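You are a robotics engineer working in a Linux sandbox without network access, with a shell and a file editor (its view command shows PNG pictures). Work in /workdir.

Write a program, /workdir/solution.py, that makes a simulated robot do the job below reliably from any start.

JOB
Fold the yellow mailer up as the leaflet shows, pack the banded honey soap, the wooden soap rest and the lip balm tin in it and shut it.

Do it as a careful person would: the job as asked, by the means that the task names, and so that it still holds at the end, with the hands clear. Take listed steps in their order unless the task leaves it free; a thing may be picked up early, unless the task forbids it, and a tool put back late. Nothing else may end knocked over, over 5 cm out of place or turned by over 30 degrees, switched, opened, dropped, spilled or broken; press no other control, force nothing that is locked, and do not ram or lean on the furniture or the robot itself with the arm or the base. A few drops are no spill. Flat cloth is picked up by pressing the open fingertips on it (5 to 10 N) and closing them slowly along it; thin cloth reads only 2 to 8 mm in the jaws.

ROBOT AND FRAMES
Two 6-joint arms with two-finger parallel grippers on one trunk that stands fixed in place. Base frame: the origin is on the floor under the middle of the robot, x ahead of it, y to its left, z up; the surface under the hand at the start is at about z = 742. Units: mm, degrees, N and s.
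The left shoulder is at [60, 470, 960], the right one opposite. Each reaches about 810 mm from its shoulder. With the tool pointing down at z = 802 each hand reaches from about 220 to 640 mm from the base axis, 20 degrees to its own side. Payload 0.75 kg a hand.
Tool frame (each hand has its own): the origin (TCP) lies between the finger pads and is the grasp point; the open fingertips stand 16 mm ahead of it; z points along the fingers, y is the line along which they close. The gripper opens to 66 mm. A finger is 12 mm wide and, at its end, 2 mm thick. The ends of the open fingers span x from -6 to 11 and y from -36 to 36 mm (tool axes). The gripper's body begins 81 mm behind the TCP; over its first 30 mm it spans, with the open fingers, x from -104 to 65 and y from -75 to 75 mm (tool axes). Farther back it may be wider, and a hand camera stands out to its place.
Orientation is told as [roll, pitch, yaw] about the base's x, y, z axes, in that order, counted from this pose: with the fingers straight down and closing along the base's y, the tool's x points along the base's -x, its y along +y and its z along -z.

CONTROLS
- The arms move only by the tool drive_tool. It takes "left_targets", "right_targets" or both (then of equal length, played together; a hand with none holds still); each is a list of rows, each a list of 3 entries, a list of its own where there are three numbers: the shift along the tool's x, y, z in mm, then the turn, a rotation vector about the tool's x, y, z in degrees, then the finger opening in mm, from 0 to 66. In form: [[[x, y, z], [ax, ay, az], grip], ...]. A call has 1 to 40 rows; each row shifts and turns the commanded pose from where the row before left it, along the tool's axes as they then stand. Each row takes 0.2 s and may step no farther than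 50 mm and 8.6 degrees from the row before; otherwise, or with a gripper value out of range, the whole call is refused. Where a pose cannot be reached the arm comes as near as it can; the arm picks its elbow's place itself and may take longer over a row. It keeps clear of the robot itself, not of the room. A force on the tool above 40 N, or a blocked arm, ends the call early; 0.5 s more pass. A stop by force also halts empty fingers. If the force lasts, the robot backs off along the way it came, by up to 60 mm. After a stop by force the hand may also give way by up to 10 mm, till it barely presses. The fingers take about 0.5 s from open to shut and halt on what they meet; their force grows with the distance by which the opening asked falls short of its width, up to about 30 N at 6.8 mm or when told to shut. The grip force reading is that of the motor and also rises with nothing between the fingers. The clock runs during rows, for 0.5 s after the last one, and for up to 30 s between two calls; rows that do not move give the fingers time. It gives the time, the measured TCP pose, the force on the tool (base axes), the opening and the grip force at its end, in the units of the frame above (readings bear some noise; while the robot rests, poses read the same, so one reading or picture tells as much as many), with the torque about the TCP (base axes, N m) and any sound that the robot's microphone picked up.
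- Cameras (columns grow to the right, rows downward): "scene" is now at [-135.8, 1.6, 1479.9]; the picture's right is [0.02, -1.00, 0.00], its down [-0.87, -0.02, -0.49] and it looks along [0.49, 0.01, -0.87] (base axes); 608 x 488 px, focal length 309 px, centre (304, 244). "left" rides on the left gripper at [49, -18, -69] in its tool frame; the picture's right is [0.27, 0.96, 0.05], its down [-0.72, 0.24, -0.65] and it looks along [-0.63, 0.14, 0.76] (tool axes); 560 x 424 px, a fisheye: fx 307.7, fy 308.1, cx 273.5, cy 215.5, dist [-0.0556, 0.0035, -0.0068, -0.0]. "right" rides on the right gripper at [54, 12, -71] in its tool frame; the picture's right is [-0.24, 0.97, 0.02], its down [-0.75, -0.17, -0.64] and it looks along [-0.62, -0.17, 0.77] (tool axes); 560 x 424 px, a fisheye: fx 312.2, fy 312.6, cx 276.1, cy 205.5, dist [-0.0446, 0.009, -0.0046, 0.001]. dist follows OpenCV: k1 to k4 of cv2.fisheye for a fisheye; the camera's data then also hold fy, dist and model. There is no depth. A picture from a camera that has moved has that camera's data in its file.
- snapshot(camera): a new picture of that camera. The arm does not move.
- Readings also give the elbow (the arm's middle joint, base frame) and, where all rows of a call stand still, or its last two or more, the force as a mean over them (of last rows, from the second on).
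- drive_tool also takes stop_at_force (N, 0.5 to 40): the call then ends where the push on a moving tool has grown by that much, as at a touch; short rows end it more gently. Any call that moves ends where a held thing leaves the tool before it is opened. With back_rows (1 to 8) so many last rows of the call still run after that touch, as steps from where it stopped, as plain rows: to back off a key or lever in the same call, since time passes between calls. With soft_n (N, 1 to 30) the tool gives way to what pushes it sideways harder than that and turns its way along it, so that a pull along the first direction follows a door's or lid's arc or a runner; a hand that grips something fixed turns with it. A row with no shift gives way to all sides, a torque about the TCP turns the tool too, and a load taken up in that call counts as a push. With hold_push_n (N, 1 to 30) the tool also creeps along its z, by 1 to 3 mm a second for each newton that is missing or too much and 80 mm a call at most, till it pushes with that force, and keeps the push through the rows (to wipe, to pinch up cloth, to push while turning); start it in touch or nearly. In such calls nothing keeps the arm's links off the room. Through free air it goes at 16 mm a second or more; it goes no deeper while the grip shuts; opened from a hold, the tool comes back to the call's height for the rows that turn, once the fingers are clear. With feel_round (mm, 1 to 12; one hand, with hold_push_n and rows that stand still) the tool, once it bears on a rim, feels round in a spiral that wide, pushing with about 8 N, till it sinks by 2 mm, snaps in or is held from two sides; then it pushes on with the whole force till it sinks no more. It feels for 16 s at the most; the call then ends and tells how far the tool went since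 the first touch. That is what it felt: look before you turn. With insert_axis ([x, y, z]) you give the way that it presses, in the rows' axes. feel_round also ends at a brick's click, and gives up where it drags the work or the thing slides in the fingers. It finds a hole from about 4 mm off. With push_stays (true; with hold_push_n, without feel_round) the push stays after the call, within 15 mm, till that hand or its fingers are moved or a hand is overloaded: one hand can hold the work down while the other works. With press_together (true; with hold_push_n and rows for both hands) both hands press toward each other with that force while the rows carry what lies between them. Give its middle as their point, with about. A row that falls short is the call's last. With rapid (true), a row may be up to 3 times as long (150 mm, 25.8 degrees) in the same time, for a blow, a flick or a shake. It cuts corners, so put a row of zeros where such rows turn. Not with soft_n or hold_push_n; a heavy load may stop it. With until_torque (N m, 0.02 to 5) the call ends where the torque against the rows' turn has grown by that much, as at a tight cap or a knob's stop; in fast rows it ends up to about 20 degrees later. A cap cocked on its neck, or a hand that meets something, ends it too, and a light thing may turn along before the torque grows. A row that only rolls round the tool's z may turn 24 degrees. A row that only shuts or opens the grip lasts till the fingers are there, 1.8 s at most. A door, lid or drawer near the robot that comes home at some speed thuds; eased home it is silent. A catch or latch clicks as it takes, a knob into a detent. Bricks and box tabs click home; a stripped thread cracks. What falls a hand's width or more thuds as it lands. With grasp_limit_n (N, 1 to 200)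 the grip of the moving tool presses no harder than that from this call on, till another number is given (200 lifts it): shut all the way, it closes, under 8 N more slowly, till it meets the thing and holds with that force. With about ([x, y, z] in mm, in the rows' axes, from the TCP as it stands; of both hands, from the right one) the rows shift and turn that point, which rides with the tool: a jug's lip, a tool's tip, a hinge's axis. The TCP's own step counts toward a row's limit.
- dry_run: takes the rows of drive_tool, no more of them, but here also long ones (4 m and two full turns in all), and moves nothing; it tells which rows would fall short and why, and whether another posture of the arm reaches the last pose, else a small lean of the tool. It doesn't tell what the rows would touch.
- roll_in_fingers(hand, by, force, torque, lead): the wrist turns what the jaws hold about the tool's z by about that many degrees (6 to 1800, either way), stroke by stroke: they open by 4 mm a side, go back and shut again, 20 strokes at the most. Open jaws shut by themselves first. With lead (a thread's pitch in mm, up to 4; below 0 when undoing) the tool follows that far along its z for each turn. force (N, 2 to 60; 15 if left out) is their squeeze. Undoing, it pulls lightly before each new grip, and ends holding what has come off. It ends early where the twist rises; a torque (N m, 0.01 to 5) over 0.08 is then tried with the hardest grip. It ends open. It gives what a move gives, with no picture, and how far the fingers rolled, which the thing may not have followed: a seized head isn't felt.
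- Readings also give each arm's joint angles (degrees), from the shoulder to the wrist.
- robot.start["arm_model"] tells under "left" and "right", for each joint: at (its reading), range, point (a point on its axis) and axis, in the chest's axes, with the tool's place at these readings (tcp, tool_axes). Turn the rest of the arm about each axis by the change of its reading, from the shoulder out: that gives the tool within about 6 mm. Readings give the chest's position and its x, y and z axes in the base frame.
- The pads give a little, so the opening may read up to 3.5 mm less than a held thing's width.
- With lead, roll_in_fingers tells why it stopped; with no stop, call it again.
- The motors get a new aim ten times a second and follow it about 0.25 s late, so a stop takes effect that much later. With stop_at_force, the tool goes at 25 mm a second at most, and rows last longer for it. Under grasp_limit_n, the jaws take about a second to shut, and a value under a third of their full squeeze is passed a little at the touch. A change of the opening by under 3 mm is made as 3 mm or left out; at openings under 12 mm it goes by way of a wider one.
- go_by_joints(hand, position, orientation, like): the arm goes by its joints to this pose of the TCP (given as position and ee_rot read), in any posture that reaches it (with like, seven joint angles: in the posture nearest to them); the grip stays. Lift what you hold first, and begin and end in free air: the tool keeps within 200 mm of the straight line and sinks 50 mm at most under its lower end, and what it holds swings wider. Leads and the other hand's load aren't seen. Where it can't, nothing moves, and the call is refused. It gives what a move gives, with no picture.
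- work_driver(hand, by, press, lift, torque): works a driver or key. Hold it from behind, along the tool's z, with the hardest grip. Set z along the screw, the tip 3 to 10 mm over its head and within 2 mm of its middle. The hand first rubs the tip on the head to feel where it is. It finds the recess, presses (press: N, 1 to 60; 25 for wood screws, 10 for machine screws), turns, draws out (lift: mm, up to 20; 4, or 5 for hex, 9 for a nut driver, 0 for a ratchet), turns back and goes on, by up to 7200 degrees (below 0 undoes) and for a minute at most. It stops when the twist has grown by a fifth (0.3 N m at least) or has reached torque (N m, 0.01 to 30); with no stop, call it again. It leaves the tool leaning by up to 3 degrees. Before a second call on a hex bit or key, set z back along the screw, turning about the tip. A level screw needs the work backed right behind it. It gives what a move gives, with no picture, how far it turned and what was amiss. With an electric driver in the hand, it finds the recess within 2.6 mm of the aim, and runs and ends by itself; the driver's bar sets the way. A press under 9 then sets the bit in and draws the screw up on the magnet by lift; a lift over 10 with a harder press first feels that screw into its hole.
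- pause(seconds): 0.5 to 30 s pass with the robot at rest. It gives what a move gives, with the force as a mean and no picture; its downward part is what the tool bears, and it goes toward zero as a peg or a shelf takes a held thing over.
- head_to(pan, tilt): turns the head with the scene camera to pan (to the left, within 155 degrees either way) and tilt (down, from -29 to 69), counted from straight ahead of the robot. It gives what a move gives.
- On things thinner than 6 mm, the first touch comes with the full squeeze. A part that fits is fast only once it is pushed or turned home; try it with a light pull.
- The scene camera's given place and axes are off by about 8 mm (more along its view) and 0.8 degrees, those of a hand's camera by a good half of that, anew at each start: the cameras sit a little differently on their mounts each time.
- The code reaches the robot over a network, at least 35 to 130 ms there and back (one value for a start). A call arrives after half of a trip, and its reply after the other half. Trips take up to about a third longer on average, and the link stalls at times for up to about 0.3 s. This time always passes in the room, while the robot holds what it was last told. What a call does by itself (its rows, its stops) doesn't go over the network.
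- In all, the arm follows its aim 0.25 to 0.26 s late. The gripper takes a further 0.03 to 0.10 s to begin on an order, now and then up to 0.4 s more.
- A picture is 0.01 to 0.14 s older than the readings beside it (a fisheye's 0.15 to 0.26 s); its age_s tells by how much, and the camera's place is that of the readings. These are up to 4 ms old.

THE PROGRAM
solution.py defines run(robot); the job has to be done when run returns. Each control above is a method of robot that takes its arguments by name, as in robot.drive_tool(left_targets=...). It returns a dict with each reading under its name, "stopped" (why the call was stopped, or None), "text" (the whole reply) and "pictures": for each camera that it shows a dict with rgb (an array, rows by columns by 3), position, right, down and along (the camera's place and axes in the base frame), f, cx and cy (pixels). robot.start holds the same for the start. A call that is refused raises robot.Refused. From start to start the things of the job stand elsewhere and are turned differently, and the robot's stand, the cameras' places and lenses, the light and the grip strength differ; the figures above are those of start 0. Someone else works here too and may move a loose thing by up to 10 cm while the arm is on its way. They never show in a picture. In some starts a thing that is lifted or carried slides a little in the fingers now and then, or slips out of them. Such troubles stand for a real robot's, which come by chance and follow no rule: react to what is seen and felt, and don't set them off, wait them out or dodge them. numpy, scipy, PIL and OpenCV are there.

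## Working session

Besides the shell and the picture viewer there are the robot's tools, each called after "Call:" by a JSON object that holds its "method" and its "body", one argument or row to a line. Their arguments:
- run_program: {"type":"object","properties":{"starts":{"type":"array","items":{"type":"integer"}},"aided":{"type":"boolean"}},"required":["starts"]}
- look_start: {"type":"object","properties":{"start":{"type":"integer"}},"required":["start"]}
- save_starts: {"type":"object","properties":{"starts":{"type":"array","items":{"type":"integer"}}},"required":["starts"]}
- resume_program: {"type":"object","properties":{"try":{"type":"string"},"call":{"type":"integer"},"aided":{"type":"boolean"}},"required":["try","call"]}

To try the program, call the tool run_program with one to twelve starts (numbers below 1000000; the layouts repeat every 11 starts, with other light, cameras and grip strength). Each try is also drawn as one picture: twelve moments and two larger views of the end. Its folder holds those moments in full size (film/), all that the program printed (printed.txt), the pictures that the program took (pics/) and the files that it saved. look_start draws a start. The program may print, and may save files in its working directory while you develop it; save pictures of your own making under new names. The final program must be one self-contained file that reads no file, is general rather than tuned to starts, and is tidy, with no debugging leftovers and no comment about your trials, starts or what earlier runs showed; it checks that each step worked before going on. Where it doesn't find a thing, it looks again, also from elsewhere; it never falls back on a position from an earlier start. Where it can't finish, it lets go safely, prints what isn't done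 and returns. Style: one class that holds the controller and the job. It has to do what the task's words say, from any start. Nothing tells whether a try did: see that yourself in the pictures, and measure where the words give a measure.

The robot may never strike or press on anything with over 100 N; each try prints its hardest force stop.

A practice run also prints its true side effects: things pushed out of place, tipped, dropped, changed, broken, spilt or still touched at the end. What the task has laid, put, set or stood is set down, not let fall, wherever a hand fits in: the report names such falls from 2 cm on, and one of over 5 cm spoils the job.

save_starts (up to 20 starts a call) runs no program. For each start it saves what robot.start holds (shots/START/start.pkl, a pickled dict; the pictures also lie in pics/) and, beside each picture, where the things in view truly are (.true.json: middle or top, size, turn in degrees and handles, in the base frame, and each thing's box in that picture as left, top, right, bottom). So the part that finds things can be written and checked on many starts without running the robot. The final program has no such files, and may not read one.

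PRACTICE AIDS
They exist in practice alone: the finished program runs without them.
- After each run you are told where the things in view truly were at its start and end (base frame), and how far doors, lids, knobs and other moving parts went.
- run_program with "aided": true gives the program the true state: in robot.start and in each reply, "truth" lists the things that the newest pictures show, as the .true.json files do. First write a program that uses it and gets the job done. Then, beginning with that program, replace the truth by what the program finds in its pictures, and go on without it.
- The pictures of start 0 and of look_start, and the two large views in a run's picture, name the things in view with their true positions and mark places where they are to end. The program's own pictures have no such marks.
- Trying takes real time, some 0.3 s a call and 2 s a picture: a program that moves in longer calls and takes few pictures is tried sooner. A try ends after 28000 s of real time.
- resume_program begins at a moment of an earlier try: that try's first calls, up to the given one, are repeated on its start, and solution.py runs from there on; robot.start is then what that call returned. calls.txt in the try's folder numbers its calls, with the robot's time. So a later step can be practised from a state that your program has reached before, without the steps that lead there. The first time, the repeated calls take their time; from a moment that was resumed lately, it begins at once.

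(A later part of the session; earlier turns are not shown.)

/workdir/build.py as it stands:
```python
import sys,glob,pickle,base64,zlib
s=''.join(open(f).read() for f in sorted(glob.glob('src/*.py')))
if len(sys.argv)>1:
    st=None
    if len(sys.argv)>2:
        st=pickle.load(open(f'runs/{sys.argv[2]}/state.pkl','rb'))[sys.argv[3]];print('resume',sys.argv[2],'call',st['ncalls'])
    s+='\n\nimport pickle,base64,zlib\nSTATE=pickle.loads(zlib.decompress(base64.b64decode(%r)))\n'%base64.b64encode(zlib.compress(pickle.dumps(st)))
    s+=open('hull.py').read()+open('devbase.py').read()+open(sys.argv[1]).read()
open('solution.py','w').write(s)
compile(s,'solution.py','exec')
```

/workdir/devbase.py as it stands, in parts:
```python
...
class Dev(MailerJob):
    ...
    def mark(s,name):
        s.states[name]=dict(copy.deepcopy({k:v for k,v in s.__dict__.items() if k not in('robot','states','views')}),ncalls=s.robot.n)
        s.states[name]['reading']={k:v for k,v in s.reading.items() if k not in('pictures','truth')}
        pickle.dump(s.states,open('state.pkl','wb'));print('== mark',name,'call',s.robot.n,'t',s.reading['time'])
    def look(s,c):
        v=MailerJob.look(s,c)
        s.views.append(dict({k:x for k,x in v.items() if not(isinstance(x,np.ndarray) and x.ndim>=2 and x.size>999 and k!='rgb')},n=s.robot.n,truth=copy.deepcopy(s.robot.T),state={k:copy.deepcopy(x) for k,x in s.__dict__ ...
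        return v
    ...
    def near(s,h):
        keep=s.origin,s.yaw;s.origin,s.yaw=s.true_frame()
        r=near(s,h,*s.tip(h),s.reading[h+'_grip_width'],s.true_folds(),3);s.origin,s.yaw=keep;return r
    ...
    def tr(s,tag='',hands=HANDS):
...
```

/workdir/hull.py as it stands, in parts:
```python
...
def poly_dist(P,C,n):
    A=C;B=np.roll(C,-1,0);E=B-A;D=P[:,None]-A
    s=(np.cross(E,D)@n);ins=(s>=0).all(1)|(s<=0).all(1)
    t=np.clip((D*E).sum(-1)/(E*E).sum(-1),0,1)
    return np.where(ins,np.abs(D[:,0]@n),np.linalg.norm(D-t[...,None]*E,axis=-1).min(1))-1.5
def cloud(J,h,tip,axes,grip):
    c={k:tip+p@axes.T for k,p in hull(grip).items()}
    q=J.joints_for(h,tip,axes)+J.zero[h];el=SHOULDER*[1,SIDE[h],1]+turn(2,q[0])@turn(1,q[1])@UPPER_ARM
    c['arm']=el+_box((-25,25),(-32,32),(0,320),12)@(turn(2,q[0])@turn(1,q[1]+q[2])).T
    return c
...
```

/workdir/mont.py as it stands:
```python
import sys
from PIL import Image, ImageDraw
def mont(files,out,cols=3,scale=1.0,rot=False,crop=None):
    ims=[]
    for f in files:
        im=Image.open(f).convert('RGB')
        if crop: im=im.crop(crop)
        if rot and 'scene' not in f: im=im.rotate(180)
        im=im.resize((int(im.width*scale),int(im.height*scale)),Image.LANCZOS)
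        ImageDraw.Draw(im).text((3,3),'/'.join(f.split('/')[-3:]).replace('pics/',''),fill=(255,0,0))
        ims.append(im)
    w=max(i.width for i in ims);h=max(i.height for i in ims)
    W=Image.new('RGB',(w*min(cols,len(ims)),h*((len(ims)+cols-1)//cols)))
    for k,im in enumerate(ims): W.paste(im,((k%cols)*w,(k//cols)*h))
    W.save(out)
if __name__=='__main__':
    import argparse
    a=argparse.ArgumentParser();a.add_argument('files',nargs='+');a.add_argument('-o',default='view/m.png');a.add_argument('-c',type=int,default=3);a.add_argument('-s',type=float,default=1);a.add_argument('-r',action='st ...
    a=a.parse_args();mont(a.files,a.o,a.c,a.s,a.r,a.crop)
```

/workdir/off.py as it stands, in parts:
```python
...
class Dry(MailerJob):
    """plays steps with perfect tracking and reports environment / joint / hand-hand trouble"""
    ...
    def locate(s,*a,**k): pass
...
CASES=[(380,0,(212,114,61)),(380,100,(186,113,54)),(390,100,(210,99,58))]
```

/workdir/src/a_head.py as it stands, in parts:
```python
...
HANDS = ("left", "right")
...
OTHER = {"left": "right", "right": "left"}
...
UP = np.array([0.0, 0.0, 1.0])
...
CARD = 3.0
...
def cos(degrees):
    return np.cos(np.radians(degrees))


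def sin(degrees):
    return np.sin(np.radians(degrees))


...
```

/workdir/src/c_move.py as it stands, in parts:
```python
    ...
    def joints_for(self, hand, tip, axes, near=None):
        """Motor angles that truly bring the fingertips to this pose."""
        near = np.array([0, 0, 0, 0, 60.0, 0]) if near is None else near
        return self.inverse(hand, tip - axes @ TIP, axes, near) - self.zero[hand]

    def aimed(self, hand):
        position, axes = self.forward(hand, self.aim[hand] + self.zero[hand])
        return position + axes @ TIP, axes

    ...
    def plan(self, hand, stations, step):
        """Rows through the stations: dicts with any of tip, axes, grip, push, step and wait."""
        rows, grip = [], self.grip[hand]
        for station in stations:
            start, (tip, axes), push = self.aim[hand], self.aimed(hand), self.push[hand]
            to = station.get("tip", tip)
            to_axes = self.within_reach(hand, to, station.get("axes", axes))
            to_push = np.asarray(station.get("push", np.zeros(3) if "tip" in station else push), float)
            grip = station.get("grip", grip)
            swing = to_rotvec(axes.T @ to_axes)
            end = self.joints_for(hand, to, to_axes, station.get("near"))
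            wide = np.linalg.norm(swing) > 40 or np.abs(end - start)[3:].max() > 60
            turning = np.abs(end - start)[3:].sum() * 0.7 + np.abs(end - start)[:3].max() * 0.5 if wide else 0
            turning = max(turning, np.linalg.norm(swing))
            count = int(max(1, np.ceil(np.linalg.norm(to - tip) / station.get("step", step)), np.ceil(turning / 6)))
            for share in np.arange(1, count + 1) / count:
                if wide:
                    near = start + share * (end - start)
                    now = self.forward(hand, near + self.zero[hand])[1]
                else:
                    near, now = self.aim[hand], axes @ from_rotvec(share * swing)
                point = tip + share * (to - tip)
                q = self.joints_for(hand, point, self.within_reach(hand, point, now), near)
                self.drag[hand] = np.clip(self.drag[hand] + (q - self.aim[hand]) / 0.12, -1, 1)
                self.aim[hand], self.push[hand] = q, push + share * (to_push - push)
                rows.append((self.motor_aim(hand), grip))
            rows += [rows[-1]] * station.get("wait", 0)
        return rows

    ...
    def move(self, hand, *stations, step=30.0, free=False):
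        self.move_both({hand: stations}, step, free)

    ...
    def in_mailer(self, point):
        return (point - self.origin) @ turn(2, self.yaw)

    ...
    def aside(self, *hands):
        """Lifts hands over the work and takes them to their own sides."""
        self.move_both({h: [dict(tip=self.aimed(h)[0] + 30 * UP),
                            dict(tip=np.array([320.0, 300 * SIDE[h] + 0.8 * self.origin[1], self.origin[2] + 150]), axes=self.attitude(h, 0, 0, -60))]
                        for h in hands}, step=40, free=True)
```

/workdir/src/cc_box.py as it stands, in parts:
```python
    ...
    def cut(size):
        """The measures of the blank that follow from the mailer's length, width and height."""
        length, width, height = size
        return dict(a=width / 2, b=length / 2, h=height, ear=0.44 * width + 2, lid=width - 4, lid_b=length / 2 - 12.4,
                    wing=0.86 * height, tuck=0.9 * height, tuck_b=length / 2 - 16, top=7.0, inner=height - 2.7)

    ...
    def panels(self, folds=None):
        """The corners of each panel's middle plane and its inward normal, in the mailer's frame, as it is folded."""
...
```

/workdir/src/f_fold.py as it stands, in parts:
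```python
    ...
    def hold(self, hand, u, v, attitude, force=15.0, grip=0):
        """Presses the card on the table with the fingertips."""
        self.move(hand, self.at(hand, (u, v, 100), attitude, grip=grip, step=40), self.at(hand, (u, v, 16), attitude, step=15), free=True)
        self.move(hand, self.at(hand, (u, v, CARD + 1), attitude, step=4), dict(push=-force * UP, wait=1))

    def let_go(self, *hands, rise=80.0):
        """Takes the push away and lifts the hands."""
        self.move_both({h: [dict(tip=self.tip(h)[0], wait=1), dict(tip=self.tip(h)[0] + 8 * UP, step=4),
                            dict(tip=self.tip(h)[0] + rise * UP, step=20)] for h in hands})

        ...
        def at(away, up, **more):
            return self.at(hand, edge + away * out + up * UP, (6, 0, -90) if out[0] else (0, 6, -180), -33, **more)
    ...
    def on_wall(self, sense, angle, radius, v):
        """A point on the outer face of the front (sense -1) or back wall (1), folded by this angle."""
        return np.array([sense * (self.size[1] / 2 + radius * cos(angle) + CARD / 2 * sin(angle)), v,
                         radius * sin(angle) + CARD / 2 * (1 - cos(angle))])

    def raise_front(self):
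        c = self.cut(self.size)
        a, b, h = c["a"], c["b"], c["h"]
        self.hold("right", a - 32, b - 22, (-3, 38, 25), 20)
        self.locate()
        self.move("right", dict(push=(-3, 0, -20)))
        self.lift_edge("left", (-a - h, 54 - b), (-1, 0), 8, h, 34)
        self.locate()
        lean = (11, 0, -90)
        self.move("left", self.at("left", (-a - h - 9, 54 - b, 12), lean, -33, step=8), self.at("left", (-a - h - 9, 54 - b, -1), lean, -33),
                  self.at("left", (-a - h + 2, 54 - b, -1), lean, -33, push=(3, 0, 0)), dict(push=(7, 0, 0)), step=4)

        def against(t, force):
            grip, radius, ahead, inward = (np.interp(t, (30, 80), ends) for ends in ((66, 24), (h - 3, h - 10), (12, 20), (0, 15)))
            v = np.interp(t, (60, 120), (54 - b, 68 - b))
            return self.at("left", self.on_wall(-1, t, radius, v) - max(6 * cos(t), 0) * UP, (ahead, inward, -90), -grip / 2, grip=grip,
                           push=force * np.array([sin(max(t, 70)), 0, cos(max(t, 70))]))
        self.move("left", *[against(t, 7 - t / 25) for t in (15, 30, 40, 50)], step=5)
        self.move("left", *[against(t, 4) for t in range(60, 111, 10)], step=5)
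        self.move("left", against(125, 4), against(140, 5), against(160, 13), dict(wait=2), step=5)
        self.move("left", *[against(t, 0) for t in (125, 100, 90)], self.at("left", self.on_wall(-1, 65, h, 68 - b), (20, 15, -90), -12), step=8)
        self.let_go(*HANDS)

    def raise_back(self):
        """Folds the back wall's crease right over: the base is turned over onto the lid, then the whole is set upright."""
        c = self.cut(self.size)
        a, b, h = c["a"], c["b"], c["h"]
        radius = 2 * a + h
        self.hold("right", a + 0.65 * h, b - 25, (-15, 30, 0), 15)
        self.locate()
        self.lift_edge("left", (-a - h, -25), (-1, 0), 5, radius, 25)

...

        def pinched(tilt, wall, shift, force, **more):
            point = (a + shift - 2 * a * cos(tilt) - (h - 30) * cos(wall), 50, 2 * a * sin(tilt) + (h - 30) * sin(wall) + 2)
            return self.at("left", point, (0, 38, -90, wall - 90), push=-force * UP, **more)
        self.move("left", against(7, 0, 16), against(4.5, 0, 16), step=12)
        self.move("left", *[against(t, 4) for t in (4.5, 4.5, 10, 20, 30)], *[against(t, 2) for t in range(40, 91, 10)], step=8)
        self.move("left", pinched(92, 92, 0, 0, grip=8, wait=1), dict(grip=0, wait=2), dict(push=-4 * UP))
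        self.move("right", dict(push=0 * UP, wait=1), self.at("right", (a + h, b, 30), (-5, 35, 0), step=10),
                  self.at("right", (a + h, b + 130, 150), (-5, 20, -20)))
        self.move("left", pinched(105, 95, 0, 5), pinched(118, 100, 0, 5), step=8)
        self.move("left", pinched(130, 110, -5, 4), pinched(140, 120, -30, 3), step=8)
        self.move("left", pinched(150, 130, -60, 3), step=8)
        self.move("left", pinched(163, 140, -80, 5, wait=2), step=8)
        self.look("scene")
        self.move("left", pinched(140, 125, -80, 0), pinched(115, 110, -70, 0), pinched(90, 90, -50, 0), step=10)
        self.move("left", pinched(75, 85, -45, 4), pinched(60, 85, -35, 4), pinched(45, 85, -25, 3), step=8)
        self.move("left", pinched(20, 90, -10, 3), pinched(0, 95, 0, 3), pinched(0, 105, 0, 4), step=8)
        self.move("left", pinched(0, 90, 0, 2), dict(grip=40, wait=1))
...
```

```bash
cd /workdir && ./p
```

```text
## /workdir/runs/033_start0
46 hold: R[97 -79 5] m[0 2 1] F[-5 -6 24] g0 <fp0/bw 1,fm-0/bw 0> 
48 lift_edge: L[-84 -25 3] m[0 0 0] F[-7 4 0] g66 <fm3/fw -1> 
49 lift_edge: L[-68 -25 76] m[-1 0 -1] F[-4 0 -1] g66 <> box[5 1 22] y-1 t23 bw=22 fw=6
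50 lift_edge: L[-99 -25 79] m[-1 0 -3] F[2 -4 -1] g66 <> box[0 1 3] y-1 t3 bw=3 fw=0
51 aise_back: L[-97 -25 7] m[1 0 0] F[-1 0 3] g66 <> box[0 1 3] y-1 t3 
52 aise_back: L[69 48 148] m[-1 -2 1] F[-3 1 0] g20 <rail90/lid 2,rail90/tf 1,rail90/llw 1> box[63 7 57] y-6 t85 bw=84 fw=4
53 aise_back: L[60 49 148] m[-2 -1 0] F[-2 2 5] g2 <> box[62 7 57] y-6 t84 fw=6
54 aise_back: R[117 -235 149] m[-2 0 -1] F[3 0 -1] g0 <> box[65 6 56] y-3 t82 bw=82 fw=9
55 aise_back: L[117 44 143] m[1 -6 10] F[-1 0 15] g2 <rail90/lid 1,rail90/tf -1,rail90/llw -1,cam90/llw -1,fp15/lid -1,fm60/lid -1,fm87/tf 0,fm78/llw -1> box[91 4 55] y-3 t107 bw=107 fw=-6
56 aise_back: L[139 54 112] m[9 4 10] F[0 2 10] g2 <> box[88 7 41] y5 t135 bw=134 fw=-18
57 aise_back: L[134 56 106] m[19 6 23] F[3 2 16] g2 <> box[81 5 38] y9 t138 bw=138 fw=-14 low=-3
58 aise_back: L[141 58 100] m[31 8 44] F[10 1 26] g3 <> box[82 6 38] y9 t142 fw=-11 lid=3
60 aise_back: L[5 48 149] m[-2 -2 1] F[2 -3 0] g2 <rail90/lid -1,rail90/tf -1,rail90/llw -0> box[-1 7 59] y-2 t95 bw=95 fw=-5 low=-1 row=-2
61 aise_back: L[-29 50 144] m[22 0 31] F[-2 12 36] g2 <> box[-17 7 57] y0 t82 bw=82 fw=-1
 !! 62 drive_tool ['stopped in row 4 (left hand): the force on the tool passed its limit at 40 N (the readings are from after the stop); the commanded pose is now the measured one']
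62 HINDERED raise_back: L[-39 44 141] m[0 0 0] F[0 -1 3] g2 <> R[116 -236 149] m[-2 0 -1] F[-1 -1 0] g0 <> box[-19 2 55] y0 t75 bw=75 fw=6 low=1 row=0
 apart (267, 'd405', 'rail')
EXC Hindered('a hand was stopped on its way') [('move_both', 'try: MailerJob.move_both(s,st,step,free)'), ('move_both', 'self.send({hand: self.plan(hand, path, step) for h'), ('send', 'r=MailerJob.send(s,plans);s.last=list(plans)'), ('send', 'raise Hindered("a
. 
```

```bash
cd /workdir && python3 - <<'E'
s=open('src/f_fold.py').read()
s=s.replace('''        def pinched(tilt, wall, shift, force, **more):
            point = (a + shift - 2 * a * cos(tilt) - (h - 30) * cos(wall), 50, 2 * a * sin(tilt) + (h - 30) * sin(wall) + 2)
            return self.at("left", point, (0, 38, -90, wall - 90), push=-force * UP, **more)
''','''        def pinched(tilt, wall, shift, force, v=50, inward=38, **more):
            point = (a + shift - 2 * a * cos(tilt) - (h - 30) * cos(wall), v, 2 * a * sin(tilt) + (h - 30) * sin(wall) + 2)
            return self.at("left", point, (0, inward, -90, wall - 90), push=-force * UP, **more)
''')
i=s.index('        self.move("left", pinched(105, 95, 0, 5)')
s=s[:i]+'''        self.move("left", pinched(100, 95, 5, 3), pinched(114, 100, 8, 2), pinched(130, 108, -5, 2), pinched(142, 118, -25, 3, wait=2), step=8)
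        self.move("left", pinched(115, 105, -15, 0), pinched(90, 85, -15, 0), pinched(72, 70, -15, 0), dict(grip=18, wait=1),
                  pinched(72, 70, -15, 0, 25, 0), dict(grip=0, wait=3), step=10)
        self.move("left", pinched(80, 52, -30, 0, 25, 0), pinched(55, 52, 0, 0, 25, 0), step=8)
        self.move("left", pinched(35, 60, 0, 2, 25, 0), pinched(15, 80, 0, 3, 25, 0), step=8)
        self.move("left", pinched(0, 95, 0, 3, 25, 0), pinched(0, 115, 0, 4, 25, 0), step=8)
        self.move("left", pinched(0, 75, 0, 0, 25, 0), dict(grip=40, wait=1))
        self.let_go("left")
'''
i=s.index('    def raise_front(self):');j=s.index('    def raise_back(self):')
s=s[:i]+s[j:]+'''
    def raise_front(self):
        c = self.cut(self.size)
        a, b, h = c["a"], c["b"], c["h"]
        self.hold("right", h - a + 8, b - 22, (-3, 38, 25), 14)
        self.locate()

        def against(t, force):
            grip, radius, ahead, inward = (np.interp(t, (30, 80), ends) for ends in ((66, 24), (h - 3, h - 10), (12, 20), (0, 15)))
            v = np.interp(t, (60, 120), (54 - b, 68 - b))
            return self.at("left", self.on_wall(-1, t, radius, v) - max(12 * cos(t), 0) * UP, (ahead, inward, -90), -grip / 2, grip=grip,
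                           push=force * np.array([sin(max(t, 70)), 0, cos(max(t, 70))]))
        self.move("left", *[self.at("left", (-a - h - 3, 54 - b, z), (12, 0, -90), -33, grip=66) for z in (100, 25)], free=True)
        self.move("left", *[against(t, 3) for t in range(40, 111, 10)], step=5)
        self.move("left", against(125, 4), against(140, 5), against(160, 13), dict(wait=2), step=5)
        self.move("left", *[against(t, 0) for t in (125, 100, 90)], self.at("left", self.on_wall(-1, 65, h, 68 - b), (20, 15, -90), -12), step=8)
        self.let_go(*HANDS)
'''
open('src/f_fold.py','w').write(s)
E
cat > t.py <<'E'
from off import *
for c in CASES:
    D=Dry(*c);D.look=lambda c:0;D.raise_back();D.show=False;D.aside(*HANDS);D.raise_front()
E
python3 t.py | cut -c1-200
cat > e2.py <<'E'

def experiment(J):
    J.raise_back();J.aside(*HANDS);J.look('scene');J.locate();J.tr('end');J.mark('back')
    J.raise_front();J.aside(*HANDS);J.look('scene');J.locate();J.tr('end');J.mark('front')
E
python3 build.py e2.py 022_start0 survey
```

```text
## 380 0 (212, 114, 61)
## 380 100 (186, 113, 54)
raise_back 23 93 {'l jump': -169}
## 390 100 (210, 99, 58)
raise_back 23 90 {'l jump': -168}
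resume 022_start0 call 44
```

Call:
{"method": "resume_program", "body": {
  "try": "022_start0",
  "call": 44,
  "aided": true
}}

```text
start 0: the program ran to its end; ended at 195 s after 29 calls; force stops 0; side effects: none; picture: runs/034_start0/film.png
truly, at the start (base frame, mm): yellow mailer middle [333.0, -40.0, 744.0], turned -99.0 degrees; banded honey soap middle [450.0, 317.0, 753.0], turned 56.0 degrees; yellow mailer inside top [337.0, -41.0, 745.0], turned -99.0 degrees; wooden soap rest middle [491.0, -316.0, 751.0], turned 89.0 degrees; lip balm tin middle [370.0, -297.0, 752.0], turned -73.0 degrees; yellow mailer left outer wall middle [355.0, 95.0, 744.0], turned to -0.0 degrees (shut 90.0, open 0.0); yellow mailer left wall top middle [360.0, 128.0, 744.0], turned to 0.0 degrees (shut 90.0, open 0.0); yellow mailer left front ear middle [268.0, 99.0, 744.0], turned to -0.0 degrees (shut 90.0, open 0.0); yellow mailer left inner wall middle [365.0, 161.0, 744.0], turned to 0.0 degrees (shut 90.0, open 0.0); yellow mailer left back ear middle [438.0, 72.0, 744.0], turned to 0.0 degrees (shut 90.0, open 0.0); yellow mailer front wall middle [246.0, -26.0, 744.0], turned to 0.0 degrees (shut 90.0, open 0.0); yellow mailer back wall middle [419.0, -55.0, 744.0], turned to -0.0 degrees (shut 90.0, open 0.0); yellow mailer right inner wall middle [300.0, -242.0, 744.0], turned to 0.0 degrees (shut 90.0, open 0.0); yellow mailer right wall top middle [305.0, -209.0, 744.0], turned to 0.0 degrees (shut 90.0, open 0.0); yellow mailer right outer wall middle [311.0, -175.0, 744.0], turned to 0.0 degrees (shut 90.0, open 0.0); yellow mailer left lid wing middle [523.0, 47.0, 744.0], turned to 0.0 degrees (shut 90.0, open 0.0)
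truly, at the end (base frame, mm): yellow mailer middle [387.0, 6.0, 744.0], turned -92.0 degrees; banded honey soap middle [450.0, 317.0, 753.0], turned 56.0 degrees; yellow mailer inside top [392.0, 6.0, 745.0], turned -92.0 degrees; wooden soap rest middle [491.0, -316.0, 751.0], turned 89.0 degrees; lip balm tin middle [370.0, -297.0, 752.0], turned -73.0 degrees; yellow mailer right inner wall middle [381.0, -198.0, 744.0], turned to -0.0 degrees (shut 90.0, open 0.0); yellow mailer left inner wall middle [394.0, 210.0, 744.0], turned to -0.0 degrees (shut 90.0, open 0.0); yellow mailer right wall top middle [382.0, -165.0, 744.0], turned to 0.1 degrees (shut 90.0, open 0.0); yellow mailer left front ear middle [318.0, 133.0, 770.0], turned to -27.0 degrees (shut 90.0, open 0.0); yellow mailer left wall top middle [393.0, 177.0, 744.0], turned to 0.1 degrees (shut 90.0, open 0.0); yellow mailer right front ear middle [310.0, -116.0, 770.0], turned to -27.0 degrees (shut 90.0, open 0.0); yellow mailer right outer wall middle [383.0, -131.0, 744.0], turned to 0.0 degrees (shut 90.0, open 0.0); yellow mailer left outer wall middle [392.0, 143.0, 744.0], turned to 0.0 degrees (shut 90.0, open 0.0); yellow mailer right back ear middle [455.0, -124.0, 769.0], turned to 0.0 degrees (shut 90.0, open 0.0); yellow mailer right lid wing middle [501.0, -115.0, 844.0], turned to 0.1 degrees (shut 90.0, open 0.0); yellow mailer left back ear middle [463.0, 131.0, 769.0], turned to 0.0 degrees (shut 90.0, open 0.0)
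truly, parts that move: yellow mailer left outer wall turns from 90 (shut) to 0 (open) degrees: -0 at the start, -1.1 to 0.6 on the way, 0 at the end; yellow mailer left wall top turns from 90 (shut) to 0 (open) degrees: 0 at the start, 0 to 0.1 on the way, 0.1 at the end; yellow mailer left front ear turns from 90 (shut) to 0 (open) degrees: -0 at the start, -58.2 to -0 on the way, -27 at the end; yellow mailer left inner wall turns from 90 (shut) to 0 (open) degrees: 0 at the start, 0 to 0 on the way, -0 at the end; yellow mailer left back ear turns from 90 (shut) to 0 (open) degrees: 0 at the start, -0.1 to 0 on the way, 0 at the end; yellow mailer front wall turns from 90 (shut) to 0 (open) degrees: 0 at the start, -22 to 155.5 on the way, 79.6 at the end; yellow mailer back wall turns from 90 (shut) to 0 (open) degrees: -0 at the start, -0 to 136.1 on the way, 58.8 at the end; yellow mailer right inner wall turns from 90 (shut) to 0 (open) degrees: 0 at the start, 0 to 0 on the way, -0 at the end
```

```bash
cd /workdir && ./p
```

```text
## /workdir/runs/034_start0
46 hold: R[97 -79 5] m[0 2 1] F[-5 -6 24] g0 <fp0/bw 1,fm-0/bw 0> 
48 lift_edge: L[-83 -23 2] m[0 2 0] F[-8 6 2] g66 <fp0/base 3,fm3/fw -1> 
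49 lift_edge: L[-68 -24 76] m[-1 1 -2] F[-4 1 -1] g66 <> box[5 0 22] y0 t23 bw=22 fw=6
50 lift_edge: L[-99 -24 80] m[-1 1 -3] F[2 -4 -1] g66 <> box[0 0 2] y0 t3 bw=2 fw=0
51 aise_back: L[-98 -24 6] m[1 1 0] F[-1 1 3] g66 <> box[0 0 2] y0 t3 
52 aise_back: L[69 49 148] m[-1 -1 1] F[-5 1 0] g20 <> box[63 8 57] y-7 t84 bw=84 fw=4
53 aise_back: L[59 49 148] m[-3 -1 0] F[-2 3 7] g2 <> box[62 8 56] y-7 t83 fw=6
54 aise_back: R[117 -236 148] m[-2 0 -2] F[3 0 -1] g0 <> box[66 6 56] y-3 t81 bw=80 fw=10
55 aise_back: L[145 51 111] m[8 1 11] F[1 1 10] g2 <> box[93 6 40] y5 t136 bw=136 fw=-22
57 aise_back: L[-3 25 141] m[1 0 1] F[-2 3 0] g2 <> box[26 3 55] y0 t72 bw=71 fw=-3
58 aise_back: L[-26 24 122] m[2 -1 2] F[0 0 3] g2 <> box[25 2 48] y0 t56 bw=58 fw=-5
59 aise_back: L[-60 24 61] m[-1 -1 -1] F[-2 1 2] g2 <> box[4 0 14] y-1 t14 fw=61
60 aise_back: L[-42 24 31] m[2 -1 1] F[-1 1 5] g2 <fp0/fw 0,fm0/fw -1> box[1 1 0] y-1 t0 fw=114
61 aise_back: L[-64 25 31] m[1 0 -1] F[1 -4 -1] g40 <fm27/fw 2> fw=58
64 end: L[-83 294 152] m[-1 -2 2] F[1 -2 -1] g40 <> R[-56 -303 151] m[0 1 1] F[2 2 0] g0 <> 
== mark back call 64 t 167.1
66 hold: R[13 -83 5] m[1 1 1] F[-4 -5 24] g0 <fp-0/base 1,fm0/base 0> 
68 ise_front: L[-36 -43 53] m[-6 -3 -1] F[-4 1 1] g25 <fm-0/fw -1> fw=101
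69 ise_front: L[-1 -41 27] m[-4 -4 2] F[-8 4 19] g24 <fm0/fw -1> fw=156 lfe=-58 rfe=-58
70 ise_front: L[-73 -36 59] m[0 1 -2] F[2 -4 0] g24 <> fw=80 lfe=-27 rfe=-27
73 end: L[-86 294 152] m[-4 -1 2] F[2 -2 0] g24 <> R[-58 -304 150] m[-2 1 0] F[3 2 -1] g0 <> 
== mark front call 73 t 194.7
. 
```

```bash
cd /workdir
python3 mont.py runs/034_start0/pics/*scene.png -c 2 -s 2 --crop 100 60 520 320
```

```text
(no output)
```

View /workdir/view/m.png

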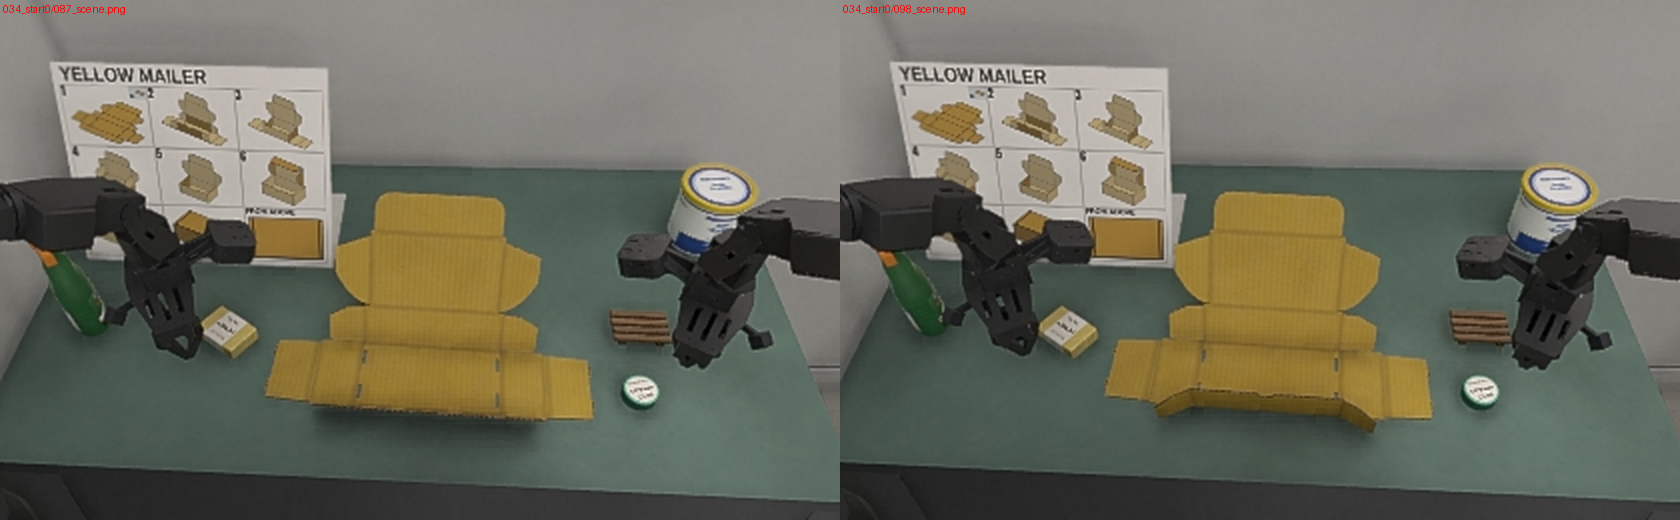

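```bash
cd /workdir && cat > src/g_ears.py <<'E'

    # ------------------------------------------------------------------ ears

    def round_ear(self, sense, height, radius, angle):
        """A point on a circle about the crease of a front (sense -1) or back ear (1), this far up its wall."""
        wall = self.folds["back wall" if sense > 0 else "front wall"]
        along, inward = np.array([sense * cos(wall), 0, sin(wall)]), np.array([-sense * sin(wall), 0, cos(wall)])
        corner = np.array([sense * self.size[1] / 2, self.size[0] / 2 - 3 + radius * cos(angle), CARD / 2])
        return corner + height * along + radius * sin(angle) * inward

    def fold_front_ear(self, hand):
        """One finger walks the ear round to the inside of the wall, then the jaws pinch it flat."""
        wall = self.round_ear(-1, 25, 28, 180)
        start = self.round_ear(-1, 25, 33, min(self.folds[hand + " front ear"], 45)) - (32, 0, 0)

        def finger(point, **more):
            grip = np.clip(point[0] - wall[0] + 28, 15, 66)
            return self.at(hand, point, (0, 8, 90), -grip / 2, grip=grip, **more)
        self.move(hand, finger(start + 70 * UP), finger(start, step=15), free=True)
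        self.move(hand, *[finger(self.round_ear(-1, 25, 33, t)) for t in range(-10, 151, 20)], step=8)
        self.move(hand, self.at(hand, wall + (3, 0, 0), (0, 8, 90), grip=20), dict(grip=0, wait=3), step=5)
        self.move(hand, finger(wall + (12, 0, 0)), *[finger(self.round_ear(-1, 30, 33, t)) for t in (130, 100, 70, 50)],
                  finger(self.round_ear(-1, 30, 33, 50) + 70 * UP, step=20), step=12)

    def fold_back_ear(self, hand):
        """The shut fingers walk the ear round and press it on the foot of the wall."""
        def finger(t, force=0.0, **more):
            ahead, inward, height = (np.interp(t, (30, 130), ends) for ends in ((-12, 14), (52, 25), (22, 14)))
            return self.at(hand, self.round_ear(1, height, 36, t), (ahead, inward, np.interp(t, (30, 130), (-90, -150))),
                           grip=0, push=(force, 0, 0), **more)
        start = self.round_ear(1, 28, 40, 0) + (20, 0, 0)
        self.move(hand, *[self.at(hand, start + off, (-12, 52, -90), grip=0) for off in ((0, 45, 70), (0, 30, 12))], free=True)
        self.move(hand, self.at(hand, start, (-12, 52, -90)), *[finger(t) for t in range(10, 91, 20)], step=8)
        self.move(hand, *[finger(t) for t in range(110, 151, 20)], finger(164, 2.5, wait=2), step=8)
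        self.move(hand, *[finger(t) for t in (140, 110, 80, 60)], self.at(hand, self.round_ear(1, 14, 60, 45) + 70 * UP, (0, 35, -90)), step=12)
E
cat >> off.py <<'E'
class Rec(Dry):
    """records the stations' end poses of a step"""
    def __init__(s,*a,**k):
        import io,contextlib
        with contextlib.redirect_stdout(io.StringIO()): Dry.__init__(s,*a,**k)
        s.rec={h:[] for h in HANDS}
    def move_both(s,st,step=30.,free=False):
        for h,P in st.items():
            for p in P:
                s.grip[h]=s.plan(h,[p],step)[-1][1];s.rec[h].append((*s.aimed(h),s.grip[h],s.aim[h]))
def card_gap(J,h,tip,axes,grip,folds=None,skip=('base',)):
    best=(99,'','');PP=J.panels(folds)
    for k,P in cloud(J,h,tip,axes,grip).items():
        Q=J.in_mailer(P)
        if k[0]!='f': best=min(best,(Q[:,2].min()-5,k,'table'))
        for n,(C,nn) in PP.items():
            if n in skip: continue
            m=(np.abs((Q-C[0])@nn)<best[0]+2)&(Q>C.min(0)-best[0]-2).all(1)&(Q<C.max(0)+best[0]+2).all(1)
            if m.any(): best=min(best,(poly_dist(Q[m],C,nn).min(),k,n))
    return (round(best[0]),)+best[1:]
def best_hold(step,cands,folds,hfolds=None,top=6):
    """step(J,hand); candidates (u,v,att); worst clearance over CASES and both hands"""
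    S=[]
    for c in CASES:
        for h in HANDS:
            R=Rec(*c,folds=folds);step(R,h)
            S.append((R,OTHER[h],cKDTree(np.vstack([np.vstack(list(cloud(R,h,*r[:3]).values()))[::2] for r in R.rec[h]]))))
    out=[]
    for u,v,att in cands:
        w=(99,)
        for R,h,T in S:
            st=R.at(h,(u,v,4),att);q=R.joints_for(h,st['tip'],st['axes'])
            d=T.query(np.vstack(list(cloud(R,h,st['tip'],st['axes'],0).values()))[::2],distance_upper_bound=60)[0].min()
            w=min(w,(round(min(d,60)*.7),'hands'),card_gap(R,h,st['tip'],st['axes'],0,hfolds),(round(abs(q[4])),'q5'),(round(175-abs(q[5])),'q6'))
            if len(out)>=top and w[0]<sorted(out)[-top][0][0]: break
        out.append((w,u,v,att))
    for o in sorted(out)[::-1][:top]: print(o)
E
cat > t.py <<'E'
from off import *
import itertools
F={'front wall':80,'back wall':59,'left front ear':-27,'right front ear':-27}
E={f'{s} {p} ear':95 for s in HANDS for p in('front','back')}
for c in CASES:
  for h in HANDS:
    D=Dry(*c,folds=F);D.fold_front_ear(h);D.fold_back_ear(h)
R=Rec(*CASES[0],folds=F);R.fold_back_ear('left')
for r,e in zip(R.rec['left'],[0,0,0,20,40,60,80,100,120,140,160,172,150,120,95,95,95]): print(e,R.in_mailer(r[0]).round(),r[3][3:].round(),near(R,'left',*r[:3],{'left back ear':e,'left front ear':95,'back wall':64},10))
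C=[(u,v,(ah,i,s)) for u in (0,10) for v in (15,35,55) for ah in (-5,8) for i in (10,20,30) for s in (0,45,90,-45,-90,-135,-180)]
best_hold(lambda J,h:(J.fold_front_ear(h),J.fold_back_ear(h)),C,F,E)
E
time python3 t.py | cut -c1-200
```

```text
## 380 0 (212, 114, 61)
## 380 0 (212, 114, 61)
## 380 100 (186, 113, 54)
fold_back_ear 8 68 {'l jump': -169}
fold_back_ear 10 68 {'l jump': -169}
## 380 100 (186, 113, 54)
## 390 100 (210, 99, 58)
fold_back_ear 8 68 {'l jump': -169}
fold_back_ear 10 68 {'l jump': -169}
## 390 100 (210, 99, 58)
0 [ 91. 188.  96.] [-61.  66. 111.] 
0 [ 91. 173.  38.] [-64.  63. 116.] 
0 [ 91. 143.  26.] [-66.  61. 114.] fm15/lbe 9
20 [ 63. 138.  24.] [-70.  58. 119.] fp0/lbe 5,fm18/lbe -1
40 [ 53. 134.  30.] [-71.  57. 119.] fp0/lbe 4,fm21/lbe 1
60 [ 44. 126.  33.] [-70.  48. 130.] fp0/lbe 2,fm-0/lbe 2
80 [ 38. 115.  35.] [-67.  39. 138.] rail90/llw 6,fp0/lbe 2,fm0/lbe 2
100 [ 35. 103.  35.] [-61.  30. 142.] fp0/lbe 2,fm0/lbe 2
120 [36. 91. 32.] [-49.  23. 141.] fp0/lbe 2,fm-0/lbe 3
140 [41. 80. 28.] [-26.  18. 129.] fp-0/lbe 1,fm0/lbe 2
160 [49. 72. 23.] [-25.  19. 128.] fp-0/lbe -0,fm0/lbe 0
172 [56. 68. 19.] [-25.  19. 127.] cam90/llw 7,fp-0/bw 2,fp3/lbe -1,fm0/bw 2,fm-0/lbe -1
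150 [44. 75. 25.] [-26.  18. 128.] fp-0/lbe 0,fm0/lbe 1
120 [36. 91. 32.] [-49.  23. 141.] fp0/lbe 2,fm-0/lbe 3
95 [ 36. 109.  35.] [-65.  35. 141.] rail90/llw 4,fp0/lbe 5,fm0/lbe 5
95 [ 40. 121.  34.] [-69.  43. 134.] rail90/llw 4
95 [ 28. 145. 105.] [-48.  41.  95.] 
((8, 'hands'), 10, 35, (8, 10, 45))
((7, 'hands'), 10, 35, (8, 10, 90))
((7, 'hands'), 0, 35, (8, 10, 45))
((6, 'rail', 'lid'), 0, 15, (-5, 20, 90))
((6, 'hands'), 10, 15, (8, 20, 90))
((6, 'hands'), 0, 35, (-5, 10, -180))
real	0m21.685s
user	0m21.681s
sys	0m0.106s
```

```bash
cd /workdir && python3 - <<'E'
s=open('src/c_move.py').read()
s=s.replace('''            end = self.joints_for(hand, to, to_axes, station.get("near"))
''','''            end = self.joints_for(hand, to, to_axes, start * [1, 1, 1, 0, 0, 0.5] + [0, 0, 0, 0, 60, 0])
''')
open('src/c_move.py','w').write(s)
s=open('src/b_kin.py').read()
print(s[-900:])
s=open('src/g_ears.py').read()
s=s.replace('''            ahead, inward, height = (np.interp(t, (30, 130), ends) for ends in ((-12, 14), (52, 25), (22, 14)))
            return self.at(hand, self.round_ear(1, height, 36, t), (ahead, inward, np.interp(t, (30, 130), (-90, -150))),
                           grip=0, push=(force, 0, 0), **more)
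''','''            height, *attitude = (np.interp(t, (30, 90, 140), ends) for ends in ((22, 18, 14), (-12, 2, 11), (52, 32, 8), (-90, -130, -160)))
            return self.at(hand, self.round_ear(1, height, 36, t), attitude, grip=0, push=(force, 0, 0), **more)
''')
open('src/g_ears.py','w').write(s)
s=open('t.py').read()
s=s.replace("for v in (15,35,55) for ah in (-5,8) for i in (10,20,30) for s in (0,45,90,-45,-90,-135,-180)","for v in (25,40,55) for ah in (0,12) for i in (0,10,20) for s in (0,45,90,-180)")
s=s.replace("best_hold(lambda J,h:(J.fold_front_ear(h),J.fold_back_ear(h)),C,F,E)","for f in (Rec.fold_front_ear,Rec.fold_back_ear): best_hold(f,C,F,E,4)")
open('t.py','w').write(s)
E
time python3 t.py | cut -c1-200
```

```text
      flipped = (wrist * [1, -1, 1] + [360, 180, 360]) % 360 - 180
        return np.r_[arm, min((wrist, flipped), key=lambda c: np.abs(c - near[3:]).sum())]

    def read_pose(self, hand):
        roll, pitch, yaw = self.reading[hand + "_ee_rot"]
        return np.array(self.reading[hand + "_position"]), turn(2, yaw) @ turn(1, pitch) @ turn(0, roll) @ TOOL_DOWN

    def read_joints(self, hand):
        """The motors' joint angles, with the same sense of turning for both arms."""
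        told = np.delete(self.reading[hand + "_joint angles"], 2) * np.where([1, 0, 0, 1, 0, 1], -SIDE[hand], 1)
        return self.inverse(hand, *self.read_pose(hand), told)

    def tip(self, hand):
        """Where the middle of the fingertips truly is, and the true tool axes."""
        position, axes = self.forward(hand, self.read_joints(hand) + self.zero[hand])
        return position + axes @ TIP, axes


## 380 0 (212, 114, 61)
## 380 0 (212, 114, 61)
## 380 100 (186, 113, 54)
## 380 100 (186, 113, 54)
## 390 100 (210, 99, 58)
## 390 100 (210, 99, 58)
0 [ 91. 188.  96.] [-61.  66. 111.] 
0 [ 91. 173.  38.] [-64.  63. 116.] 
0 [ 91. 143.  26.] [-66.  61. 114.] fm15/lbe 9
20 [ 63. 138.  24.] [-70.  58. 119.] fp0/lbe 5,fm18/lbe -1
40 [ 53. 134.  30.] [-71.  57. 119.] fp0/lbe 4,fm21/lbe 1
60 [ 44. 126.  33.] [-67.  48. 128.] rail90/llw 8,fp0/lbe 2,fm-0/lbe 2
80 [ 38. 115.  35.] [-61.  39. 134.] rail90/llw 2,fp0/lbe 2,fm0/lbe 2
100 [ 35. 103.  35.] [-50.  32. 134.] fp-0/lbe 1,fm-0/lbe 2
120 [36. 91. 33.] [-25.  31. 120.] fp0/lbe 2,fm-0/lbe 4
140 [41. 80. 28.] [ -3.  37. 110.] fp0/lbe 1,fm-0/lbe 2
160 [49. 72. 23.] [  4.  42. 108.] fp0/lbe -1,fm0/lbe -0
172 [56. 68. 19.] [  4.  42. 109.] cam90/lid 8,cam90/llw 10,fp0/bw 2,fp3/lbe -1,fm0/bw 3,fm0/lbe -1
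150 [44. 75. 25.] [  5.  41. 108.] fp0/lbe -0,fm0/lbe 1
120 [36. 91. 33.] [-25.  31. 120.] fp0/lbe 2,fm-0/lbe 4
95 [ 36. 109.  36.] [-56.  36. 135.] rail90/llw 2,fp0/lbe 4,fm0/lbe 5
95 [ 41. 121.  35.] [-65.  44. 132.] rail90/llw 2
95 [ 28. 145. 105.] [-48.  41.  95.] 
((11, 'rail', 'lid'), 10, 25, (0, 10, 90))
((11, 'hands'), 10, 40, (12, 0, 45))
((10, 'hands'), 10, 40, (12, 0, 90))
((10, 'fm', 'front wall'), 0, 40, (12, 0, 45))
((6, 'fm', 'right front ear'), 10, 40, (12, 10, 90))
((5, 'fm', 'right front ear'), 0, 40, (12, 10, 90))
((4, 'hands'), 0, 40, (12, 0, 90))
((4, 'fm', 'right front ear'), 10, 55, (12, 0, 90))
real	0m21.491s
user	0m21.579s
sys	0m0.112s
```

```bash
cd /workdir && cat > e3.py <<'E'

def experiment(J):
    for h in ('right','left'):
        J.hold(OTHER[h],8,38,(12,8,90),12);J.locate()
        J.fold_back_ear(h);J.locate();J.fold_front_ear(h)
        J.let_go(OTHER[h]);J.aside(*HANDS);J.look('scene');J.locate();J.tr('end');J.mark(h)
E
python3 build.py e3.py 034_start0 front
```

```text
resume 034_start0 call 73
```

Call:
{"method": "resume_program", "body": {
  "try": "034_start0",
  "call": 73,
  "aided": true
}}

```text
start 0: the program ran to its end; ended at 299 s after 26 calls; force stops 0; side effects: none; picture: runs/035_start0/film.png
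truly, at the start (base frame, mm): yellow mailer middle [333.0, -40.0, 744.0], turned -99.0 degrees; banded honey soap middle [450.0, 317.0, 753.0], turned 56.0 degrees; yellow mailer inside top [337.0, -41.0, 745.0], turned -99.0 degrees; wooden soap rest middle [491.0, -316.0, 751.0], turned 89.0 degrees; lip balm tin middle [370.0, -297.0, 752.0], turned -73.0 degrees; yellow mailer left outer wall middle [355.0, 95.0, 744.0], turned to -0.0 degrees (shut 90.0, open 0.0); yellow mailer left wall top middle [360.0, 128.0, 744.0], turned to 0.0 degrees (shut 90.0, open 0.0); yellow mailer left front ear middle [268.0, 99.0, 744.0], turned to -0.0 degrees (shut 90.0, open 0.0); yellow mailer left inner wall middle [365.0, 161.0, 744.0], turned to 0.0 degrees (shut 90.0, open 0.0); yellow mailer left back ear middle [438.0, 72.0, 744.0], turned to 0.0 degrees (shut 90.0, open 0.0); yellow mailer front wall middle [246.0, -26.0, 744.0], turned to 0.0 degrees (shut 90.0, open 0.0); yellow mailer back wall middle [419.0, -55.0, 744.0], turned to -0.0 degrees (shut 90.0, open 0.0); yellow mailer right inner wall middle [300.0, -242.0, 744.0], turned to 0.0 degrees (shut 90.0, open 0.0); yellow mailer right wall top middle [305.0, -209.0, 744.0], turned to 0.0 degrees (shut 90.0, open 0.0); yellow mailer right outer wall middle [311.0, -175.0, 744.0], turned to 0.0 degrees (shut 90.0, open 0.0); yellow mailer left lid wing middle [523.0, 47.0, 744.0], turned to 0.0 degrees (shut 90.0, open 0.0)
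truly, at the end (base frame, mm): yellow mailer middle [428.0, 12.0, 744.0], turned -88.0 degrees; banded honey soap middle [450.0, 317.0, 753.0], turned 56.0 degrees; yellow mailer inside top [433.0, 12.0, 745.0], turned -88.0 degrees; wooden soap rest middle [491.0, -316.0, 751.0], turned 89.0 degrees; lip balm tin middle [370.0, -297.0, 752.0], turned -73.0 degrees; yellow mailer left inner wall middle [421.0, 216.0, 744.0], turned to -0.1 degrees (shut 90.0, open 0.0); yellow mailer right inner wall middle [436.0, -192.0, 746.0], turned to 0.0 degrees (shut 90.0, open 0.0); yellow mailer right front ear middle [371.0, -118.0, 773.0], turned to -0.0 degrees (shut 90.0, open 0.0); yellow mailer left front ear middle [363.0, 137.0, 773.0], turned to 3.6 degrees (shut 90.0, open 0.0); yellow mailer left wall top middle [422.0, 183.0, 744.0], turned to 0.9 degrees (shut 90.0, open 0.0); yellow mailer right wall top middle [435.0, -158.0, 745.0], turned to 1.0 degrees (shut 90.0, open 0.0); yellow mailer left outer wall middle [423.0, 149.0, 744.0], turned to 0.0 degrees (shut 90.0, open 0.0); yellow mailer right outer wall middle [433.0, -124.0, 744.0], turned to 0.7 degrees (shut 90.0, open 0.0); yellow mailer left back ear middle [478.0, 127.0, 781.0], turned to 66.2 degrees (shut 90.0, open 0.0); yellow mailer right back ear middle [486.0, -98.0, 781.0], turned to 67.1 degrees (shut 90.0, open 0.0); surface cleaner bottle middle [467.0, 537.0, 855.0], turned 35.0 degrees
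truly, parts that move: yellow mailer left outer wall turns from 90 (shut) to 0 (open) degrees: -0 at the start, -5.2 to 0.9 on the way, 0 at the end; yellow mailer left wall top turns from 90 (shut) to 0 (open) degrees: 0 at the start, 0 to 4.4 on the way, 0.9 at the end; yellow mailer left front ear turns from 90 (shut) to 0 (open) degrees: -0 at the start, -58.2 to 14.3 on the way, 3.6 at the end; yellow mailer left inner wall turns from 90 (shut) to 0 (open) degrees: 0 at the start, -0.1 to 0 on the way, -0.1 at the end; yellow mailer left back ear turns from 90 (shut) to 0 (open) degrees: 0 at the start, -0.1 to 129 on the way, 66.2 at the end; yellow mailer front wall turns from 90 (shut) to 0 (open) degrees: 0 at the start, -22 to 155.5 on the way, 79.8 at the end; yellow mailer back wall turns from 90 (shut) to 0 (open) degrees: -0 at the start, -0 to 136.1 on the way, 57.1 at the end; yellow mailer right inner wall turns from 90 (shut) to 0 (open) degrees: 0 at the start, 0 to 0 on the way, 0 at the end
```

```bash
cd /workdir && ./p
```

```text
## /workdir/runs/035_start0
75 hold: L[8 37 3] m[0 -1 -1] F[1 -2 18] g0 <fp0/base -1,fm-0/base -0> bw=59 fw=80 lfe=-27 rfe=-27
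77 _back_ear: R[58 -127 30] m[22 -25 -5] F[3 -8 -2] g0 <rail101/rlw -0,fp15/rbe 0,fm18/rbe 1> box[10 4 0] y6 t0 bw=82 rbe=50 rlw=14
78 _back_ear: R[64 -75 17] m[8 -7 -1] F[-3 -3 2] g0 <cam90/rlw -1,fp0/rbe -0,fm0/rbe -1> box[12 6 0] y7 t0 bw=58 rbe=131 rlw=63
79 _back_ear: R[28 -147 103] m[0 -2 -3] F[2 2 -1] g0 <> box[12 6 0] y7 t0 rbe=67
81 front_ear: R[-67 -77 27] m[1 -3 -2] F[-1 -3 1] g44 <fp33/fw 1> box[12 5 0] y7 t0 fw=99 rfe=0
82 front_ear: R[-59 -74 25] m[0 0 -1] F[-2 -1 0] g0 <fp36/fw -0> box[12 5 0] y7 t0 fw=86
83 front_ear: R[-62 -124 105] m[1 0 0] F[0 1 -2] g52 <> box[12 5 0] y7 t0 fw=80
86 end: L[-35 301 151] m[-3 -3 1] F[2 -1 0] g0 <> R[-153 -284 152] m[-1 0 2] F[2 1 -2] g52 <> 
== mark right call 86 t 247.1
88 hold: R[9 -39 4] m[1 -1 0] F[0 -1 19] g0 <fp-0/base -0,fm-0/base -0> 
90 _back_ear: L[59 122 32] m[23 19 -4] F[2 9 -2] g0 <rail90/llw -1,fp15/lbe -1,fm9/lbe -1> box[11 -6 0] y-8 t0 bw=84 lbe=52 llw=13
91 _back_ear: L[65 73 20] m[9 5 1] F[-1 3 1] g0 <cam95/llw -0,fp0/lbe -1,fm-0/lbe 0> box[12 -7 0] y-8 t0 bw=57 lbe=129 llw=64
92 _back_ear: L[29 146 104] m[1 1 -2] F[1 -1 -2] g0 <> box[12 -7 0] y-8 t0 lbe=66
94 front_ear: L[-41 112 27] m[26 38 -3] F[-12 29 18] g43 <fm-0/lfe 1> box[17 -16 2] y-4 t1 fw=116 lfe=14 low=-5 lwt=4
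95 front_ear: L[-30 109 26] m[29 34 0] F[-7 24 16] g0 <fp-0/lfe 1,fm-0/lfe -1> box[14 -19 2] y0 t1 
96 front_ear: L[-62 124 105] m[1 0 -1] F[0 0 -2] g52 <> box[4 -2 0] y-2 t0 fw=80 lfe=4 low=0 lwt=1
99 end: L[-104 303 151] m[-1 2 1] F[2 -1 -1] g52 <> R[-119 -295 152] m[0 4 2] F[2 1 0] g0 <> 
== mark left call 99 t 299.3
. 
```

```bash
cd /workdir && python3 - <<'E'
s=open('src/g_ears.py').read()
s=s.replace("((22, 18, 14), (-12, 2, 11), (52, 32, 8), (-90, -130, -160))","((16, 14, 12), (-8, 9, 13), (52, 34, 8), (-90, -135, -165))")
s=s.replace("start = self.round_ear(1, 28, 40, 0) + (20, 0, 0)","start = self.round_ear(1, 20, 40, 0) + (22, 0, 0)")
s=s.replace('''    def fold_front_ear(self, hand):''','''    def hold_front_wall(self, hand, v, angle, force=6.0):
        """Holds the mailer on the table by its front wall, with that wall at this angle."""
        def on(t, radius, **more):
            return self.at(hand, (-self.size[1] / 2 - radius * cos(t), v, radius * sin(t) + CARD / 2), (0, 12, 90, max(t, 70) - 90), **more)
        now, radius = self.folds["front wall"], self.size[2] - 26
        self.move(hand, on(now, radius + 80, grip=44), on(now, radius, step=15), free=True)
        self.move(hand, dict(grip=0, wait=2), on(angle, radius, push=-force * UP, wait=1), step=4)

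    def free_front_wall(self, hand):
        self.move(hand, dict(push=0 * UP), dict(grip=40, wait=2), dict(tip=self.aimed(hand)[0] + 70 * UP, step=15))

    def fold_front_ear(self, hand):''')
open('src/g_ears.py','w').write(s)
E
cat > e3.py <<'E'

def experiment(J):
    for h in ('right','left'):
        J.hold(OTHER[h],J.size[1]/2-27,42,(0,12,90),14);J.locate()
        J.fold_back_ear(h);J.let_go(OTHER[h]);J.locate()
        J.hold_front_wall(OTHER[h],J.size[0]/2-55,75);J.locate();J.fold_front_ear(h)
        J.free_front_wall(OTHER[h]);J.aside(*HANDS);J.look('scene');J.locate();J.tr('end');J.mark(h)
E
python3 build.py e3.py 034_start0 front
```

```text
resume 034_start0 call 73
```

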